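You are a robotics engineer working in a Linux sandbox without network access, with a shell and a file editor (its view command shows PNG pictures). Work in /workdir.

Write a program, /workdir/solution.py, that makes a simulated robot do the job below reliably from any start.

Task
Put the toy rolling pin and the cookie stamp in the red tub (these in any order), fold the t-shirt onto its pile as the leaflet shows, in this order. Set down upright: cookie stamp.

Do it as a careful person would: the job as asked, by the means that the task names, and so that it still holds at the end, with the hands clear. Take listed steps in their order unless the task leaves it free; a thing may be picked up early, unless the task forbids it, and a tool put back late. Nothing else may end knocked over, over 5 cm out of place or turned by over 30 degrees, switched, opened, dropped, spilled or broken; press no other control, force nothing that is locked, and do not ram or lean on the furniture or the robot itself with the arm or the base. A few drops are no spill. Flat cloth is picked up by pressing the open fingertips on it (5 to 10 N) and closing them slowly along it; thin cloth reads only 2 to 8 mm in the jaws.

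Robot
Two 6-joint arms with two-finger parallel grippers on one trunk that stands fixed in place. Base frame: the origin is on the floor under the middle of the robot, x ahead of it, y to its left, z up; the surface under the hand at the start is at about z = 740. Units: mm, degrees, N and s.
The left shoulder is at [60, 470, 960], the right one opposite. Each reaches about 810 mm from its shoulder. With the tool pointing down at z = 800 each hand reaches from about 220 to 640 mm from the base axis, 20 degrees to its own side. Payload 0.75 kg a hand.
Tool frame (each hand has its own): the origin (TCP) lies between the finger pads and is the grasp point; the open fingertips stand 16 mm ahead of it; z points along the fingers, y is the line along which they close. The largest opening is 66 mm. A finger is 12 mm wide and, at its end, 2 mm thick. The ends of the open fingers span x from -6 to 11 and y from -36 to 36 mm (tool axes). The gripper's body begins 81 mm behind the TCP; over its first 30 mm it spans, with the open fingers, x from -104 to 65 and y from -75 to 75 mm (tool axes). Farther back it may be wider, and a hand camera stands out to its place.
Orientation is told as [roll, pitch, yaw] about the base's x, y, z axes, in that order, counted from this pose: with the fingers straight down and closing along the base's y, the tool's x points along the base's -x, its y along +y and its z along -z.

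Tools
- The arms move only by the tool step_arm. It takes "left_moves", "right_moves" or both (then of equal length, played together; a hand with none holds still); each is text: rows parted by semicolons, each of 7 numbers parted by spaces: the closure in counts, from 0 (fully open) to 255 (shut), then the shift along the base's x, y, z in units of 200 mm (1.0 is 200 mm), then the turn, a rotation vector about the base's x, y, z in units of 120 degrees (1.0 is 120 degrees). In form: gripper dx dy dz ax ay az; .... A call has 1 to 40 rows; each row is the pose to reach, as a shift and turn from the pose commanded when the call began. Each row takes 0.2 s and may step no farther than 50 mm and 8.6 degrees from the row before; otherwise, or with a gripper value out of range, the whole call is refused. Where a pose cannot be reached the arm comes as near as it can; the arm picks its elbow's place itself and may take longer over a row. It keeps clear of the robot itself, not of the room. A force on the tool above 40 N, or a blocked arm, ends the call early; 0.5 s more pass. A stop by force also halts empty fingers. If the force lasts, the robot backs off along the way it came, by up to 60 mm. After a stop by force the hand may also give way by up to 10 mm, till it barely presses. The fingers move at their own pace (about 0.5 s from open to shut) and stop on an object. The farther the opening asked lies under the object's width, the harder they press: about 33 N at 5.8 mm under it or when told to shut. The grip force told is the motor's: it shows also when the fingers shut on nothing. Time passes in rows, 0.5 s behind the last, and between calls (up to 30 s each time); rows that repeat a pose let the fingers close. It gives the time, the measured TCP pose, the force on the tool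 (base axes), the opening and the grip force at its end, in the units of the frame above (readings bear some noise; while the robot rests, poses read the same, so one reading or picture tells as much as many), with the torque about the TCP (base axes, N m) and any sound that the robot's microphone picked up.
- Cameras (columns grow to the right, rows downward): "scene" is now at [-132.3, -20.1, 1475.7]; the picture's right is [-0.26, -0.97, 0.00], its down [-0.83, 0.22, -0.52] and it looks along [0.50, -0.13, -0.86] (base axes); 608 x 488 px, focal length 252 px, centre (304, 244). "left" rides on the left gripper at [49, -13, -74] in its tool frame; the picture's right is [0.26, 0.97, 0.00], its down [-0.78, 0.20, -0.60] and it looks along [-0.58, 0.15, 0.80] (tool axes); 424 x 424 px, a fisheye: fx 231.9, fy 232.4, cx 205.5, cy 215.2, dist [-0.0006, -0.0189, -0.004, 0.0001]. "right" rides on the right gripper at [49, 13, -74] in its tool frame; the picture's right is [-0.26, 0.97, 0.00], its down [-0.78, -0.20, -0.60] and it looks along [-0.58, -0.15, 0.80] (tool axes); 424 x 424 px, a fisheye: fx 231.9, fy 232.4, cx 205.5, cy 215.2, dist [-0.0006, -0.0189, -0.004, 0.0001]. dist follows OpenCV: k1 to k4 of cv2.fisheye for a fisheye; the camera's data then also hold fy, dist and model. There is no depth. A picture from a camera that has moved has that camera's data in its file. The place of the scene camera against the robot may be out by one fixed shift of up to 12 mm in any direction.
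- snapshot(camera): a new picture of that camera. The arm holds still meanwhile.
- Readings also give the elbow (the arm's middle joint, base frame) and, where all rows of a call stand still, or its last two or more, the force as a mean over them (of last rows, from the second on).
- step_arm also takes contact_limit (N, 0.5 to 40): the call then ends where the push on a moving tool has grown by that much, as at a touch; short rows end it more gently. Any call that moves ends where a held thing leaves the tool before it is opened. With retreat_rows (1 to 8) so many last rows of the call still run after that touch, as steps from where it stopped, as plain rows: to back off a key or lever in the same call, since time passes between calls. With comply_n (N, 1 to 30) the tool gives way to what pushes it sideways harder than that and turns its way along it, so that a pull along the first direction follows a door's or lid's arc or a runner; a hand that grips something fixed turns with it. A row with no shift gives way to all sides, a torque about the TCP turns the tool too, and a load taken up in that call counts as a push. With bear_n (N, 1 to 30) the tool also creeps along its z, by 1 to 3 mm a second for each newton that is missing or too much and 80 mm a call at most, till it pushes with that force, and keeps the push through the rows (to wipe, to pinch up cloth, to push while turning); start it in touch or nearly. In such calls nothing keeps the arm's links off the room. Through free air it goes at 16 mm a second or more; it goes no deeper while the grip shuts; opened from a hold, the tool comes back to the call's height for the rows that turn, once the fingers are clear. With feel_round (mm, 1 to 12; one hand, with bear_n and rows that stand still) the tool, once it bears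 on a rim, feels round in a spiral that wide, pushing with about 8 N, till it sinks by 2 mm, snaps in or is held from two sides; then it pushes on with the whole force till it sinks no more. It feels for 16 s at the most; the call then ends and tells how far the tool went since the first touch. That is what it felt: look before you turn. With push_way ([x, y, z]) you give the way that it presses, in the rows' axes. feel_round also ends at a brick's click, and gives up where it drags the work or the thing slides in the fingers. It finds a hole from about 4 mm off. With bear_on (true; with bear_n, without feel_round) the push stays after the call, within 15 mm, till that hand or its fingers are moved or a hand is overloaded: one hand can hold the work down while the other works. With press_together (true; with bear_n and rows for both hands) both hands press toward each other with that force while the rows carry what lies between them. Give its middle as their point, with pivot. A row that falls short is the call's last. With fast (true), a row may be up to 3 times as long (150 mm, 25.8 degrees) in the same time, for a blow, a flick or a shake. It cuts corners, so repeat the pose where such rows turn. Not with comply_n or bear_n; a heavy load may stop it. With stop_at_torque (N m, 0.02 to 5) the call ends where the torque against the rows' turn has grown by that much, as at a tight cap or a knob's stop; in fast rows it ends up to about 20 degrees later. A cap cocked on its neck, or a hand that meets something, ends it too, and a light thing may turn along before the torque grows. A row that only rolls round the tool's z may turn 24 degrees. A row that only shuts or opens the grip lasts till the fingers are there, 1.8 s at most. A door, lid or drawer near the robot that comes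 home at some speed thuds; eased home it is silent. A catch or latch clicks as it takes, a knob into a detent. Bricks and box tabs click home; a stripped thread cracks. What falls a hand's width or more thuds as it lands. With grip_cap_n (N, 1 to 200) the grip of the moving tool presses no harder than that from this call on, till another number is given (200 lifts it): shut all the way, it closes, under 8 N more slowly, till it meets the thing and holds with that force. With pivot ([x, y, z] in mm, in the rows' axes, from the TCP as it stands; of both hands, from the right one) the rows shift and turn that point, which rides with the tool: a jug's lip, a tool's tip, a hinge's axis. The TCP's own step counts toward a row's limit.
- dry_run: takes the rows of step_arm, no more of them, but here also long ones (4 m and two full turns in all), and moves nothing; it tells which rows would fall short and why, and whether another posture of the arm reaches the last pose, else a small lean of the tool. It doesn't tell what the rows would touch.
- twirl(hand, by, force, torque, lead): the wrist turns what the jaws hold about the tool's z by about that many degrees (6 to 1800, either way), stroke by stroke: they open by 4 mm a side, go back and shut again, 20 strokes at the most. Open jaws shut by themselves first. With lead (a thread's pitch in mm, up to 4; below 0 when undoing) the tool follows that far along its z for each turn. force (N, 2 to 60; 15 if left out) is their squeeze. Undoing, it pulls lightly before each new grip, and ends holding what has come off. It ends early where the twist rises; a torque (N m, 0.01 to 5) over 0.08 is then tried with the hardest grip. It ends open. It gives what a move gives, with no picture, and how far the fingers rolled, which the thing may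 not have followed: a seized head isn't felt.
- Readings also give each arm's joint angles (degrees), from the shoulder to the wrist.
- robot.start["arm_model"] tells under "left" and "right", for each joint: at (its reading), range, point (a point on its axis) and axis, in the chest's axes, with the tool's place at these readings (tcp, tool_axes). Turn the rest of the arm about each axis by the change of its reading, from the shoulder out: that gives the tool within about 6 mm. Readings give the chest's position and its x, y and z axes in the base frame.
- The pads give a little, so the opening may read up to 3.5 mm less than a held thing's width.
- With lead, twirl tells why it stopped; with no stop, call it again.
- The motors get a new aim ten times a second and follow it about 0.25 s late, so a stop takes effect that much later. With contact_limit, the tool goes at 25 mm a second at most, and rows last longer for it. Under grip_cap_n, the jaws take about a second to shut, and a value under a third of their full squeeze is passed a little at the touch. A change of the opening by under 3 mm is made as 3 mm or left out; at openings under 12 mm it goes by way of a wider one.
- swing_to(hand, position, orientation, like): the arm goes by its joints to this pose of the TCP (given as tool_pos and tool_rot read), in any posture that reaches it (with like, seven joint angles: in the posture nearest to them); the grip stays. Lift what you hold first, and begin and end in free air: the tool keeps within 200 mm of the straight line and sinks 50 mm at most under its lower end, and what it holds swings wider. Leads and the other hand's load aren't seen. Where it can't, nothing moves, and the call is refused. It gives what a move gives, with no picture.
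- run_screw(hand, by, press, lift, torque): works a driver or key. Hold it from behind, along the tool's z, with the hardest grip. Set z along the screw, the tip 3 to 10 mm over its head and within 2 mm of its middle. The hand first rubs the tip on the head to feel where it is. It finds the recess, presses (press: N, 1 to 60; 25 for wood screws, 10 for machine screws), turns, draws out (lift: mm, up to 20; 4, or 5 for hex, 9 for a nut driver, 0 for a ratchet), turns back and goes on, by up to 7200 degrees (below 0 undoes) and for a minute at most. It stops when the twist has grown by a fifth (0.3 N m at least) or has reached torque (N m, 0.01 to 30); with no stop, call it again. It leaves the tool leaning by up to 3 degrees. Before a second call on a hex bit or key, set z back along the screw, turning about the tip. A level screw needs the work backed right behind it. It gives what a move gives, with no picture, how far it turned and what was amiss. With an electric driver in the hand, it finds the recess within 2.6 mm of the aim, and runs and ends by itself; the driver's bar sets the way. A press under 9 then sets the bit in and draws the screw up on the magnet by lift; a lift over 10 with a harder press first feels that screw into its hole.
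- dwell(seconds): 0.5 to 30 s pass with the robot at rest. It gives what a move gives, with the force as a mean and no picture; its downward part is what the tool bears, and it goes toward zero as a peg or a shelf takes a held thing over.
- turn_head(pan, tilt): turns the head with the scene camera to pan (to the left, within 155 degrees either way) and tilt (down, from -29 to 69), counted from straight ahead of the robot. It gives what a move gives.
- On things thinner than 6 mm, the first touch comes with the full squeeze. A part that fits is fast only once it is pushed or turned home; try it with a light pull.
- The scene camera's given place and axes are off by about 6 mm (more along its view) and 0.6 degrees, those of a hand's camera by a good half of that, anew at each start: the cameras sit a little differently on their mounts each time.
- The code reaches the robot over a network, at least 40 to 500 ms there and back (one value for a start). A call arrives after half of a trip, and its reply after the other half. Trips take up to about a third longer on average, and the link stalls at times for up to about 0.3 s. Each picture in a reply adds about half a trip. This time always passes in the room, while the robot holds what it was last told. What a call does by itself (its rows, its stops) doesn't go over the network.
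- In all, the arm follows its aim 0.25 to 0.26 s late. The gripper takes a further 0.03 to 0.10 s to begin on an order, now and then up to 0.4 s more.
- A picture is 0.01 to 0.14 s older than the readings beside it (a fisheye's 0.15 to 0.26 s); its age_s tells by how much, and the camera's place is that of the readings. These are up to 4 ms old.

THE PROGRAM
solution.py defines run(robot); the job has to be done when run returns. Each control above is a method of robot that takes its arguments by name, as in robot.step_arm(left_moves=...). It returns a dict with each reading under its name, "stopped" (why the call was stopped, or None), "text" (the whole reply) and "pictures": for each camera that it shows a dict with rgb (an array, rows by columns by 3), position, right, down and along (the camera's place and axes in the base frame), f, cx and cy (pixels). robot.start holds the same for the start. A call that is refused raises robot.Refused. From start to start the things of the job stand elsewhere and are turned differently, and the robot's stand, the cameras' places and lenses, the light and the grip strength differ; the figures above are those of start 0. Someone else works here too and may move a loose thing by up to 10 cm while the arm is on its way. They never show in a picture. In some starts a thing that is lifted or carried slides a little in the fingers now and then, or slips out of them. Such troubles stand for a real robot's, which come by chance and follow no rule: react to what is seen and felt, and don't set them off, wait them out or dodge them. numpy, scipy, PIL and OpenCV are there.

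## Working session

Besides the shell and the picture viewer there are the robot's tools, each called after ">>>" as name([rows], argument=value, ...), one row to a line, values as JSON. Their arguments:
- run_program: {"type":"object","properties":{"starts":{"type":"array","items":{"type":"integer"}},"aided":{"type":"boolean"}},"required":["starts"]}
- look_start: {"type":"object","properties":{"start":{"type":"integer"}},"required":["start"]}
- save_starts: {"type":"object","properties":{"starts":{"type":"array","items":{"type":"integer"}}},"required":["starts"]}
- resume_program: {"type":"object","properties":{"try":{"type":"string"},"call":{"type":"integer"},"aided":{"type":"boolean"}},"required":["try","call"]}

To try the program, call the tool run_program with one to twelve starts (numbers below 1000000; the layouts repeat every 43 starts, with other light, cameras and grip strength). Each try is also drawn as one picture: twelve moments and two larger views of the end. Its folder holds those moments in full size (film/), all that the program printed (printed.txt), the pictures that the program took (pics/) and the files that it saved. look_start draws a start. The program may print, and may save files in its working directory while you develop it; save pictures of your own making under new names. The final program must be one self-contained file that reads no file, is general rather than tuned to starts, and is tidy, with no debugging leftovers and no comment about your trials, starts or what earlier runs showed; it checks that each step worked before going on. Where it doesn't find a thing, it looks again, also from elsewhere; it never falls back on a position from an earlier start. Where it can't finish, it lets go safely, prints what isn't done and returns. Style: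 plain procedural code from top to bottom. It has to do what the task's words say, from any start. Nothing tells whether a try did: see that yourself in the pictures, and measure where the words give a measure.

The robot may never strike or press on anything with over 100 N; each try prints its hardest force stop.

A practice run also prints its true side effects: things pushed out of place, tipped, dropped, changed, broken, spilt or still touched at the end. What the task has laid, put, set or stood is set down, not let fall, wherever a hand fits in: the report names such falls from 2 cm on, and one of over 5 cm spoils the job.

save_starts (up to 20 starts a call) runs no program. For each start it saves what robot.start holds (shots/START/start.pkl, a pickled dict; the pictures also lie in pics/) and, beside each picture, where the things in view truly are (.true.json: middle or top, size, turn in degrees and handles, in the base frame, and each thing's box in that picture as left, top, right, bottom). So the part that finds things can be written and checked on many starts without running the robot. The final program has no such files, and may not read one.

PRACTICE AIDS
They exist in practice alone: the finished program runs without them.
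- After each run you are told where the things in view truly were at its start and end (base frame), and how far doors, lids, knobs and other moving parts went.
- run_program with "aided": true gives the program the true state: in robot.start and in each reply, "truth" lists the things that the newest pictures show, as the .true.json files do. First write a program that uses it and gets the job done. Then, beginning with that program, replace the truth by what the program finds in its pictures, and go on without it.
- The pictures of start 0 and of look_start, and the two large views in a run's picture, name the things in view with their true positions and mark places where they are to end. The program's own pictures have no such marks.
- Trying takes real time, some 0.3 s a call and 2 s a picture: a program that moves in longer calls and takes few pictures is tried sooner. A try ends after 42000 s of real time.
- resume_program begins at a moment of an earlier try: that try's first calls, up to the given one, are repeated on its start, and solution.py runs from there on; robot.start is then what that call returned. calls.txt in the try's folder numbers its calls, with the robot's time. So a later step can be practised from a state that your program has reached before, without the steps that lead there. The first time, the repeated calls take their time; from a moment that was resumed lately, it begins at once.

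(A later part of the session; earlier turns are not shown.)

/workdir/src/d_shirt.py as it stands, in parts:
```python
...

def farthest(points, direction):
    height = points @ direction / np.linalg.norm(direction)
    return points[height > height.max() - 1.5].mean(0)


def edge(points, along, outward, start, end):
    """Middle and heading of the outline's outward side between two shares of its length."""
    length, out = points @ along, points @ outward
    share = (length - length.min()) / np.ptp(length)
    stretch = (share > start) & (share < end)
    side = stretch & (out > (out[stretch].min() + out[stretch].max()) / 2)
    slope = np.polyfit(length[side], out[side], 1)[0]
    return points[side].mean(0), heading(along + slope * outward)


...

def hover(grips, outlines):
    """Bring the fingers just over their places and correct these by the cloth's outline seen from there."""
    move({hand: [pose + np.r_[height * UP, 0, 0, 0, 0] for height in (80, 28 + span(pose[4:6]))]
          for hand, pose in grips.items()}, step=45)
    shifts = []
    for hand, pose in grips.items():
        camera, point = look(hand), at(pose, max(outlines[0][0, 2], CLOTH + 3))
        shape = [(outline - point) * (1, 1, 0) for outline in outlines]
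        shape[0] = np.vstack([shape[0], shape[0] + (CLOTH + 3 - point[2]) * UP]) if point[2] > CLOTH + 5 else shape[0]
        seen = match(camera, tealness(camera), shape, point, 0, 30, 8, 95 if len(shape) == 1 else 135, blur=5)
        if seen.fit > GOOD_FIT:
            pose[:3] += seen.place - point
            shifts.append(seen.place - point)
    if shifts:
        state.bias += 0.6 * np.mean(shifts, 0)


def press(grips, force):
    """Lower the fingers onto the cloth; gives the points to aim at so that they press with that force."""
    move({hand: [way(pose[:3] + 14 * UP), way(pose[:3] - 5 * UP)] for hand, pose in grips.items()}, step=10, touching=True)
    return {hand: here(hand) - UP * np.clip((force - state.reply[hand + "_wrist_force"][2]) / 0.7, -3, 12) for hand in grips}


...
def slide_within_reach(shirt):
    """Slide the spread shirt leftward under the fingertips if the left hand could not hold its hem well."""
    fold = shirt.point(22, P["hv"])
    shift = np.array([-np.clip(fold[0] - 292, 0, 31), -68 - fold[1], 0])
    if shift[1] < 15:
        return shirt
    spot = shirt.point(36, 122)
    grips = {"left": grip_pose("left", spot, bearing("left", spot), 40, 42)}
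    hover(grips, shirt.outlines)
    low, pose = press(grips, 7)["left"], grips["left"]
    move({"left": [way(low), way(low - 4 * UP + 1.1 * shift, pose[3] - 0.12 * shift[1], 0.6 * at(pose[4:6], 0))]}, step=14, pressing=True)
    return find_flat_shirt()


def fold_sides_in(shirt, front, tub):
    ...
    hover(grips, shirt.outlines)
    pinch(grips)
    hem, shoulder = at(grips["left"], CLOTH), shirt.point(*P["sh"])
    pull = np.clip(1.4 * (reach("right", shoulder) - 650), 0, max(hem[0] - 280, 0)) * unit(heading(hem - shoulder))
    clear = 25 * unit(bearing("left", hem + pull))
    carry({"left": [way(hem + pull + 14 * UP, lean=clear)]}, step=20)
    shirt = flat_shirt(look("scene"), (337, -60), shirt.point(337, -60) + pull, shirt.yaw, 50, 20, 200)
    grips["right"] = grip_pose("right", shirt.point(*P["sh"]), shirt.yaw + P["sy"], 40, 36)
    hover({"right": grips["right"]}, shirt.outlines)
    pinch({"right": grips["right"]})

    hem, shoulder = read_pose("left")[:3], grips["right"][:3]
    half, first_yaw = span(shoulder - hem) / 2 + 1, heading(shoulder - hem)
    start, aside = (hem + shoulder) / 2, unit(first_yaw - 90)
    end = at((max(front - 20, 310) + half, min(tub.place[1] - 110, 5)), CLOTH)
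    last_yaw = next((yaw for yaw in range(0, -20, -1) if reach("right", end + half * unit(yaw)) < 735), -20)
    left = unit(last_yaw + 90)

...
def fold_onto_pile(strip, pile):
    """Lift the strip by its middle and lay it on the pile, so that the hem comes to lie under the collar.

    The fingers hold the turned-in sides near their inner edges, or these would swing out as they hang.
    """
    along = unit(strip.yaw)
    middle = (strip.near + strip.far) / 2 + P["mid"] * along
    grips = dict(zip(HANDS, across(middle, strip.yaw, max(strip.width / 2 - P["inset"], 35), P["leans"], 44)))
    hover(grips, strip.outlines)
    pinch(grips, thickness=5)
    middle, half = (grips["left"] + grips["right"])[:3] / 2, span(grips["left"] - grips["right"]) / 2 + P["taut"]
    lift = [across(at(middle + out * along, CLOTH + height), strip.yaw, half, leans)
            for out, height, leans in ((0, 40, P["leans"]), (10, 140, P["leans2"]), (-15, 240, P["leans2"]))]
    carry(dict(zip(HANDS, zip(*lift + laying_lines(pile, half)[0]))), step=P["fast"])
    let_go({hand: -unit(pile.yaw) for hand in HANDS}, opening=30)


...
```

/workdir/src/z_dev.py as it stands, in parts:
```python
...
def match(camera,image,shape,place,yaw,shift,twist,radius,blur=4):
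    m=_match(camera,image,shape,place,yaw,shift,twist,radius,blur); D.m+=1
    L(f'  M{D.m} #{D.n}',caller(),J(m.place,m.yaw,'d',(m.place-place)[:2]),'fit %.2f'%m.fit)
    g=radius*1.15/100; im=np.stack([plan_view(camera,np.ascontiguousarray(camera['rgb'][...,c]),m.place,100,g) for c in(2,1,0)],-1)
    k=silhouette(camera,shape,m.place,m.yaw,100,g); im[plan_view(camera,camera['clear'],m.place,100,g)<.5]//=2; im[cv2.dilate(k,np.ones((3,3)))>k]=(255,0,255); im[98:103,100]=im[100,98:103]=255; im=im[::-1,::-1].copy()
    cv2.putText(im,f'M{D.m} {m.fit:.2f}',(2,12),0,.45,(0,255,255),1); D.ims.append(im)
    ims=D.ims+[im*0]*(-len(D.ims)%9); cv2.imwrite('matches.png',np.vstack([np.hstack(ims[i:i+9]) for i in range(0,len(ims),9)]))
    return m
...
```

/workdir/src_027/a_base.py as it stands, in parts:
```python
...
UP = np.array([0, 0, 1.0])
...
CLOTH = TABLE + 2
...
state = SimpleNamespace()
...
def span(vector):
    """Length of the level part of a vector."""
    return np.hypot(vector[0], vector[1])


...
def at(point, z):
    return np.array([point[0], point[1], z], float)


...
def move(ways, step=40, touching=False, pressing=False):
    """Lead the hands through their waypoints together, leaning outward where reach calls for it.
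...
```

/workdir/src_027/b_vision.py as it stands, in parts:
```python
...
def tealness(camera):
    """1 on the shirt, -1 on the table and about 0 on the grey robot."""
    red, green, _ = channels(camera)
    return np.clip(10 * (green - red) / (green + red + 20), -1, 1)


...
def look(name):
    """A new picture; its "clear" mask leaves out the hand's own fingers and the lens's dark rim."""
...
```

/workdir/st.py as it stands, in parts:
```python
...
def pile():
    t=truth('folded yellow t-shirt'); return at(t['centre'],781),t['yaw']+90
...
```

```bash
cd /workdir && cat src/c_toys.py src/e_run.py src/z_dev.py; cat mk.sh lg.sh; ls q; cat default_job.txt
```

```text
# ---------------------------------------------------------------- toys
# middle, grip and carry are heights over the toy's foot and the table; spot is its place in the tub.

TOYS = {
    "cookie stamp": SimpleNamespace(shape=STAMP, middle=31, grip=34, carry=56, width=29, radius=70, twist=0, spot=(-64, 16, 0)),
    "rolling pin": SimpleNamespace(shape=PIN, middle=16, grip=7, carry=78, width=31, radius=100, twist=90, spot=(4, -15, 4)),
}
PADS_BEHIND_TIPS = 7
GRIP_LEAN = 13
GOOD_FIT = 0.6


def search(what, finder):
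    """What finder makes of the head camera's picture, trying other head poses while it is unsure."""
    park(*HANDS)
    for pan, tilt in (None, None), (-15, 50), (5, 55), (-35, 55), (-15, 62):
        if pan is not None:
            state.reply = state.robot.turn_head(pan=pan, tilt=tilt)
        found = finder(look("scene"))
        if found is not None and found.fit > GOOD_FIT:
            return found
    raise Trouble(f"the {what} is not to be seen")


def find_tub():
    return search("red tub", lambda camera: match(camera, redness(camera), TUB, at((500, 150), TUB_RIM), 0, 300, 90, 150))


def find_toy(name, tub):
    toy, middle = TOYS[name], at(tub.place - (60, 60, 0), TABLE + TOYS[name].middle)
    return search(name, lambda camera: match(camera, paleness(camera), toy.shape, middle, 0, 240, toy.twist, toy.radius))


def holds(toy):
    return -10 < gap("left") - toy.width < 5


def close_on(toy):
    """Shut the jaws and tell whether the toy is between them."""
    closing = [way(opening=toy.width + 8), way(opening=toy.width - 2), way(opening=0), way()]
    if not move({"left": closing}, touching=True):
        move({"left": closing[2:]}, touching=True)
    return holds(toy)


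def pick(toy, found, opening):
    """Look at the toy from close by, grip it and tell whether it is in the jaws."""
    for _ in range(3):
        outward = bearing("left", found.place)
        yaw = outward + 20 + wrap(found.yaw - outward - 20, 180) if toy.twist else outward
        grip = found.place + (toy.grip - toy.middle) * UP
        over = grip + 50 * UP - 15 * unit(yaw)
        move({"left": [way(at(over, TABLE + 130), yaw, 10 * unit(yaw), opening), way(over)]})
        camera = look("left")
        seen = match(camera, paleness(camera), toy.shape, found.place, found.yaw, 45, toy.twist / 4, toy.radius)
        if seen.fit < GOOD_FIT:
            return False
        moved, found = span(seen.place - found.place), seen
        if moved < 20:
            break
    yaw += wrap(found.yaw - yaw, 180) if toy.twist else 0
    grip = at(found.place + PADS_BEHIND_TIPS * unit(yaw), grip[2])
    if move({"left": [way(grip + 40 * UP, yaw, GRIP_LEAN * unit(yaw)), way(grip)]}, step=20) and close_on(toy):
        return True
    move({"left": [way(opening=opening), way(), way(here("left") + 80 * UP)]})
    return False


def spot_in(tub, toy):
    along, across, yaw = toy.spot
    return at(tub.place + along * unit(tub.yaw) + across * unit(tub.yaw + 90), TUB_FLOOR + toy.middle), tub.yaw + yaw


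def set_in_tub(toy, tub):
    """Carry the held toy to the tub and set it down there; false if that did not work."""
    height = TABLE + toy.carry + toy.grip
    for _ in range(3):
        spot, yaw = spot_in(tub, toy)
        yaw = yaw if toy.twist else bearing("left", spot)
        lifted = way(at(here("left"), height), 0.75 * state.pose["left"][3] + 0.25 * yaw)
        move({"left": [lifted, way(at(spot, height), yaw, GRIP_LEAN * unit(yaw))]}, step=30)
        if not holds(toy):
            return False
        camera = look("left")
        still, moved = (match(camera, redness(camera), TUB, tub.place, tub.yaw, shift, twist, 150) for shift, twist in ((12, 4), (130, 40)))
        if moved.fit < max(still.fit + 0.2, GOOD_FIT) or span(moved.place - tub.place) < 25:
            break
        tub = moved
    spot += PADS_BEHIND_TIPS * unit(yaw)
    for share in 0, 0.2, 0.4:
        low = at(spot + share * (tub.place - spot), TUB_FLOOR + toy.grip - 2)
        arrived = move({"left": [way(at(low, height), yaw, GRIP_LEAN * unit(yaw)), way(low + 12 * UP)]}, step=15)
        arrived = arrived and go("left", low, step=5, touching=True)
        if arrived or not holds(toy):
            break
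    arrived = arrived and holds(toy)
    move({"left": [way(opening=toy.width + 11), way(), way(at(here("left"), TUB_RIM + 50))]}, step=25)
    return arrived


def look_in_tub():
    """The tub as the empty hand sees it, and the toys in it, each marked if it has to be set anew."""
    tub = find_tub()
    for _ in range(3):
        over = at(tub.place - 55 * unit(tub.yaw), TUB_RIM + 60)
        move({"left": [way(over + 50 * UP, tub.yaw, 0, OPEN), way(over)]})
        camera, expected = look("left"), tub
        tub = match(camera, redness(camera), TUB, tub.place, tub.yaw, 130, 30, 150)
        if tub.fit < GOOD_FIT:
            tub = find_tub()
        elif span(tub.place - expected.place) < 35:
            break
    inside = {}
    for name, toy in TOYS.items():
        spot, yaw = spot_in(tub, toy)
        for along in 0, 65, 130:
            seen = match(camera, paleness(camera), toy.shape, spot + along * unit(tub.yaw), yaw, 45, toy.twist / 4, toy.radius)
            if seen.fit > GOOD_FIT or toy.twist:
                break
        seen.astray = abs((seen.place - spot) @ unit(tub.yaw)) > 22
        if toy.twist and seen.astray:
            seen.place[2] += (TUB_RIM - TUB_FLOOR) / 2
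        if seen.fit > GOOD_FIT and abs((seen.place - tub.place) @ unit(tub.yaw + 90)) < 45:
            inside[name] = seen
    if len(inside) == len(TOYS):
        inside["cookie stamp"].astray = False
    return tub, inside


def put_toys_in_tub():
    done = set()
    for _ in range(9):
        tub, inside = look_in_tub()
        done = {name for name in done if name in inside and not inside[name].astray}
        if len(done) == len(TOYS):
            return tub
        name = next(name for name in TOYS if name not in done)
        toy = TOYS[name]
        found, opening = (inside[name], toy.width + 14) if name in inside else (find_toy(name, tub), 58)
        if pick(toy, found, opening) and set_in_tub(toy, tub):
            done.add(name)
    raise Trouble("the toys could not be set in the tub")


# ---------------------------------------------------------------- the job

def begin(robot):
    state.robot, state.reply, state.bias = robot, robot.start, np.zeros(3)
    state.pose = {hand: read_pose(hand) for hand in HANDS}
    state.drag = {hand: np.zeros(3) for hand in HANDS}
    state.sent = {hand: aim(hand, state.pose[hand], 0) for hand in HANDS}


def run(robot):
    begin(robot)


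# ================================================================ development harness
import os, time, traceback
def L(*a):
    with open('log.txt','a') as f: print(*a,file=f)
def I(x):
    if isinstance(x,dict): return {k[0]:I(v) for k,v in x.items()}
    if isinstance(x,str): return x
    return np.round(np.asarray(x,float)).astype(int).tolist()
def J(*a): return ' '.join(str(I(x)) for x in a).replace(', ',',').replace("'",'')
def note(*a): L('  N',J(*a))
D=SimpleNamespace(n=0,T={},t0=time.time(),m=0,ims=[])
def caller():
    return '<'.join([f.name for f in traceback.extract_stack()[::-1] if f.name not in ('caller','step_arm','play','move','go','<module>','run','<lambda>','match','snapshot','look','wrapper') and 'solution' in f.filename or f.filename=='<string>' and f.name!='<module>'][:2])
class Logged:
    def __init__(s,r): s.r=r; s.start=r.start; s.Refused=r.Refused
    def keep(s,r):
        D.n+=1
        for t in r.get('truth',[]): D.T[t['name']]=t
        return r
    def snapshot(s,**k): return s.keep(s.r.snapshot(**k))
    def turn_head(s,**k): L('head',k); return s.keep(s.r.turn_head(**k))
    def step_arm(s,**k):
        r=s.keep(s.r.step_arm(**k)); old=state.reply; state.reply=r
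        for h in HANDS:
            if h+'_moves' in k: L(f"#{D.n} {r['time_s']:.0f} [{time.time()-D.t0:.0f}] {caller()} {h[0]}",J(state.pose[h][:6],'e',read_pose(h)[:3]-here(h),'F',r[h+'_wrist_force']),'w',gap(h),J('q',r[h+'_joint angles']),'!! '+r['stopped'] if r['stopped'] else '')
        for l in r['text'].split('\n'):
            if l and not any(l.startswith(k) for k in ('time_s','left_','right_','chest','head','right joints','left joints','stopped','stops so')): L('  !>',l)
        return r
_match=match
def match(camera,image,shape,place,yaw,shift,twist,radius,blur=4):
    m=_match(camera,image,shape,place,yaw,shift,twist,radius,blur); D.m+=1
    L(f'  M{D.m} #{D.n}',caller(),J(m.place,m.yaw,'d',(m.place-place)[:2]),'fit %.2f'%m.fit)
    g=radius*1.15/100; im=np.stack([plan_view(camera,np.ascontiguousarray(camera['rgb'][...,c]),m.place,100,g) for c in(2,1,0)],-1)
    k=silhouette(camera,shape,m.place,m.yaw,100,g); im[plan_view(camera,camera['clear'],m.place,100,g)<.5]//=2; im[cv2.dilate(k,np.ones((3,3)))>k]=(255,0,255); im[98:103,100]=im[100,98:103]=255; im=im[::-1,::-1].copy()
    cv2.putText(im,f'M{D.m} {m.fit:.2f}',(2,12),0,.45,(0,255,255),1); D.ims.append(im)
    ims=D.ims+[im*0]*(-len(D.ims)%9); cv2.imwrite('matches.png',np.vstack([np.hstack(ims[i:i+9]) for i in range(0,len(ims),9)]))
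    return m
def joints(h,s):
    p,R=tool_frame(s); w=p-200*R[:,2]-SHOULDER[h]; az=heading(w); (_,e1,_),r=arm_angles(h,s); e1=np.radians(e1)
    f=w-306*(np.cos(e1)*unit(az)+np.sin(e1)*UP); f/=np.linalg.norm(f)
    n=unit(az+90); m=np.cross(f,R[:,2]); q6=np.degrees(np.arctan2(np.linalg.norm(m),f@R[:,2])); m/=np.linalg.norm(m)
    q5=np.degrees(np.arctan2(np.cross(n,m)@f,n@m)); q7=np.degrees(np.arctan2(np.cross(m,R[:,1])@R[:,2],m@R[:,1]))
    return az,78.8-np.degrees(e1),q5,q6,q7,r
_play=play
def play(poses,*a):
    for h,ps in poses.items():
        q=np.array([joints(h,s) for s in ps]); bad=(np.abs(q[:,4])>168)|(q[:,3]<10)|(q[:,3]>122)|(q[:,5]<130)|(np.abs(q[:,2])>100)
        if bad.any(): L('  ! wrist',caller(),h,J(q[bad.argmax()],ps[bad.argmax()]))
        sl=[slack(h,s) for s in ps]
        if min(sl)<-4: L('  ! short',caller(),h,J(min(sl),ps[np.argmin(sl)]))
    n=len(ps); ds=[apart(*[poses[h][i] if h in poses else state.pose[h] for h in HANDS]) for i in range(n)]; i=np.argmin([d.min() for d in ds])
    if ds[i].min()<160: L('  ! near',caller(),i,n,J(ds[i].min(),np.unravel_index(ds[i].argmin(),(3,3))))
    return _play(poses,*a)
def shirt_truth(tag):
    t=D.T.get('teal t-shirt',{}); L('  T',tag,D.n,J(*[x for k in('top_z','corners','own_corners','neck') if k in t for x in(k[:3],t[k])]))
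def view(tag,z=742,yaw=15):
    park('left','right'); o=trace_shirt(look('scene'),z+3).points; p=at((o.min(0)+o.max(0))/2,z)
    go('right',at(p+25*unit(yaw),z+270),yaw,-6*unit(yaw),66,step=48); c=look('right'); shirt_truth(tag)
    im=np.stack([plan_view(c,np.ascontiguousarray(c['rgb'][...,k]),p+6*UP,240,1.) for k in(2,1,0)],-1)[::-1,::-1][(20 if tag=='1' else 95):(461 if tag=='1' else 386),95:386].copy()
    im[20::50,::5]=255; im[::5,45::50]=255; cv2.imwrite(f'view_{tag}.png',im); park('right')
def side_view(tag):
    c=look('scene'); u,v=[int(x) for x in pixels(c,here('right')-90*UP)]; im=np.pad(c['rgb'][...,::-1],((60,60),(60,60),(0,0)))[v:v+120,u:u+120]
    cv2.imwrite(f'view_{tag}.png',cv2.resize(im,None,fx=2.5,fy=2.5,interpolation=cv2.INTER_CUBIC))
def pile_truth(tag):
    L('  P',tag,D.n,*[J(t['centre'],t['yaw']+90) for n,t in sorted(D.T.items()) if n.startswith('folded')])
def first():
    global TUBP; TUBP=put_toys_in_tub(); s=find_flat_shirt(); front=s.point(0,0)[0]; s=slide_within_reach(s); fold_sides_in(s,front,TUBP); view('1',yaw=90)
def grade(pile):
    o=trace_shirt(look('scene'),PILE_TOP+14).points; q=(o-pile.place)@turn(pile.yaw*UP); st=[q[abs(q[:,0]-u)<12,1] for u in(-70,-25,25,65)]
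    L('  G',J('u',[q[:,0].min(),q[:,0].max()],'l',[s.max() if len(s) else 0 for s in st],'r',[s.min() if len(s) else 0 for s in st]))
    y,t=D.T.get('folded yellow t-shirt'),D.T.get('teal t-shirt')
    if y: f=lambda p:((np.array(p)-y['centre'])@turn((y['yaw']+90)*UP))[...,:2]; L('  G',J('cor',f(t['corners']),'hem',f(t['own_corners'][:2]),'neck',f(t['neck']),'top',t['top_z']))
def second():
    global HOME,PL,STRIP
    STRIP=measure_folded(CLOTH+10); HOME=find_pile(); pile_truth('home'); PL=fetch_pile(HOME,STRIP); pile_truth('work'); L('  B',D.n,J(state.bias))
def third(**k):
    P.update(k); fold_onto_pile(measure_folded(CLOTH+10),PL); view('4',795); grade(PL)
def again(bias,**k):
    global PL; state.bias=np.array([*bias,0.]); wake(); PL=find_pile((380,-260),80); third(**k)
def fourth():
    return_pile(PL,HOME); pile_truth('back')
def ALL(**k): P.update(k); first(); second(); third(); fourth()
def wake():
    for h in HANDS:
        if state.pose[h][6]<12: state.pose[h][6]=0
    move({h:[way(here(h)+UP*25),way(here(h))] for h in HANDS})
def run(robot):
    begin(Logged(robot)); L(os.getcwd())
    for f in sorted(os.listdir('/workdir/q')):
        try: os.rename('/workdir/q/'+f,'/workdir/q_'+f); code=open('/workdir/q_'+f).read(); os.remove('/workdir/q_'+f); break
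        except OSError: pass
    else: code=open('/workdir/default_job.txt').read()
    L('JOB',code)
    try: exec(code,globals())
    except Trouble as e: L('TROUBLE',e); print('TROUBLE',e)
    except Exception: L('TROUBLE',traceback.format_exc()); print(traceback.format_exc()[-400:])
def links(h,s):
    p,R=tool_frame(s); (az,e1,_),r=arm_angles(h,s); e1=np.radians(e1)
    return [SHOULDER[h],SHOULDER[h]+306*(np.cos(e1)*unit(az)+np.sin(e1)*UP),p-200*R[:,2],p-90*R[:,2]]
def apart(l,r):
    t=np.linspace(0,1,16)[:,None]; A,B=links('left',l),links('right',r)
    return np.array([[np.linalg.norm((A[i]+t*(A[i+1]-A[i]))[:,None]-(B[j]+t*(B[j+1]-B[j])),axis=2).min() for j in range(3)] for i in range(3)])
def cams(tag,names=('right','left','scene')):
    ims=[]
    for n in names:
        c=look(n); im=c['rgb'][...,::-1]
        if n=='scene':
            u,v=[int(x) for x in pixels(c,here('right')-90*UP)]; im=cv2.resize(np.pad(im,((70,70),(70,70),(0,0)))[v:v+140,u:u+140],(300,300),interpolation=cv2.INTER_CUBIC)
        else: im=cv2.resize(im[::-1,::-1],(300,300),interpolation=cv2.INTER_AREA)
        ims.append(im)
    cv2.imwrite(f'cam_{tag}.png',np.vstack(ims))
#!/bin/bash
cd /workdir
cat src/[a-e]_*.py > solution.py
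[ "$1" = final ] || cat src/z_dev.py >> solution.py
python3 -m py_compile solution.py
#!/bin/bash
# lg.sh RUNGLOB: short cloth log
for d in runs/$1; do echo "== ${d#runs/}"; grep -E '^  (N|T|P|G|B|!) |^  !>|!!|TROUBLE|^  M.*hover|pinch<|carry<' $d/log.txt | sed -E 's/ \[[0-9]+\] / /; s/ q \[.*\]//; s/^  //; s/ cor .* own/ own/; s/hover<\w+ //; s/<\w+//' | cut -c1-${W:-130}; done
ALL()
```

```bash
cd /workdir && cat ed.py && python3 - <<'E'
import re
p='src/d_shirt.py'; s=open(p).read()
a=s.index('def hover('); b=s.index('def press(')
s=s[:a]+'''def hover(grips, outlines):
    """Bring the fingers just over their places and shift these to where the cloth is seen from there; gives the shift."""
    move({hand: [pose + np.r_[height * UP, 0, 0, 0, 0] for height in (80, 28 + span(pose[4:6]))]
          for hand, pose in grips.items()}, step=45)
    shifts, weights = [np.zeros(3)], [0.01]
    for hand, pose in grips.items():
        camera, point = look(hand), at(pose, max(outlines[0][0, 2], CLOTH + 3))
        shape = [(outline - point) * (1, 1, 0) for outline in outlines]
        shape[0] = np.vstack([shape[0], shape[0] + (CLOTH + 3 - point[2]) * UP]) if point[2] > CLOTH + 5 else shape[0]
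        seen = match(camera, tealness(camera), shape, point, 0, 30, 8, 95 if len(shape) == 1 else 135, blur=5)
        shifts.append(seen.place - point)
        weights.append(max(seen.fit - 0.5, 0))
    shift = np.average(shifts, 0, weights)
    for pose in grips.values():
        pose[:3] += shift
    return shift


'''+s[b:]
s=s.replace('    hover(grips, shirt.outlines)\n','    state.bias += 0.6 * hover(grips, shirt.outlines)\n')
s=s.replace('    hover({"right": grips["right"]}, shirt.outlines)\n','    state.bias += 0.6 * hover({"right": grips["right"]}, shirt.outlines)\n')
s=s.replace('    hover(grips, strip.outlines)\n','    pile = SimpleNamespace(place=pile.place + hover(grips, strip.outlines), yaw=pile.yaw)\n')
a=s.index('def farthest('); b=s.index('def edge(')
s=s[:a]+s[b:]
open(p,'w').write(s)
E
grep -n "farthest" src/*.py; ./mk.sh && echo ok
```

```text
def sub(p,*pairs):
    p='/workdir/src/'+p; s=open(p).read()
    for a,b in zip(pairs[::2],pairs[1::2]):
        assert s.count(a)==1,(a,s.count(a)); s=s.replace(a,b)
    open(p,'w').write(s)
def between(p,a,b,new):
    p='/workdir/src/'+p; s=open(p).read(); i=s.index(a); j=s.index(b,i) if b else len(s)
    open(p,'w').write(s[:i]+new+s[j:])
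ok
```

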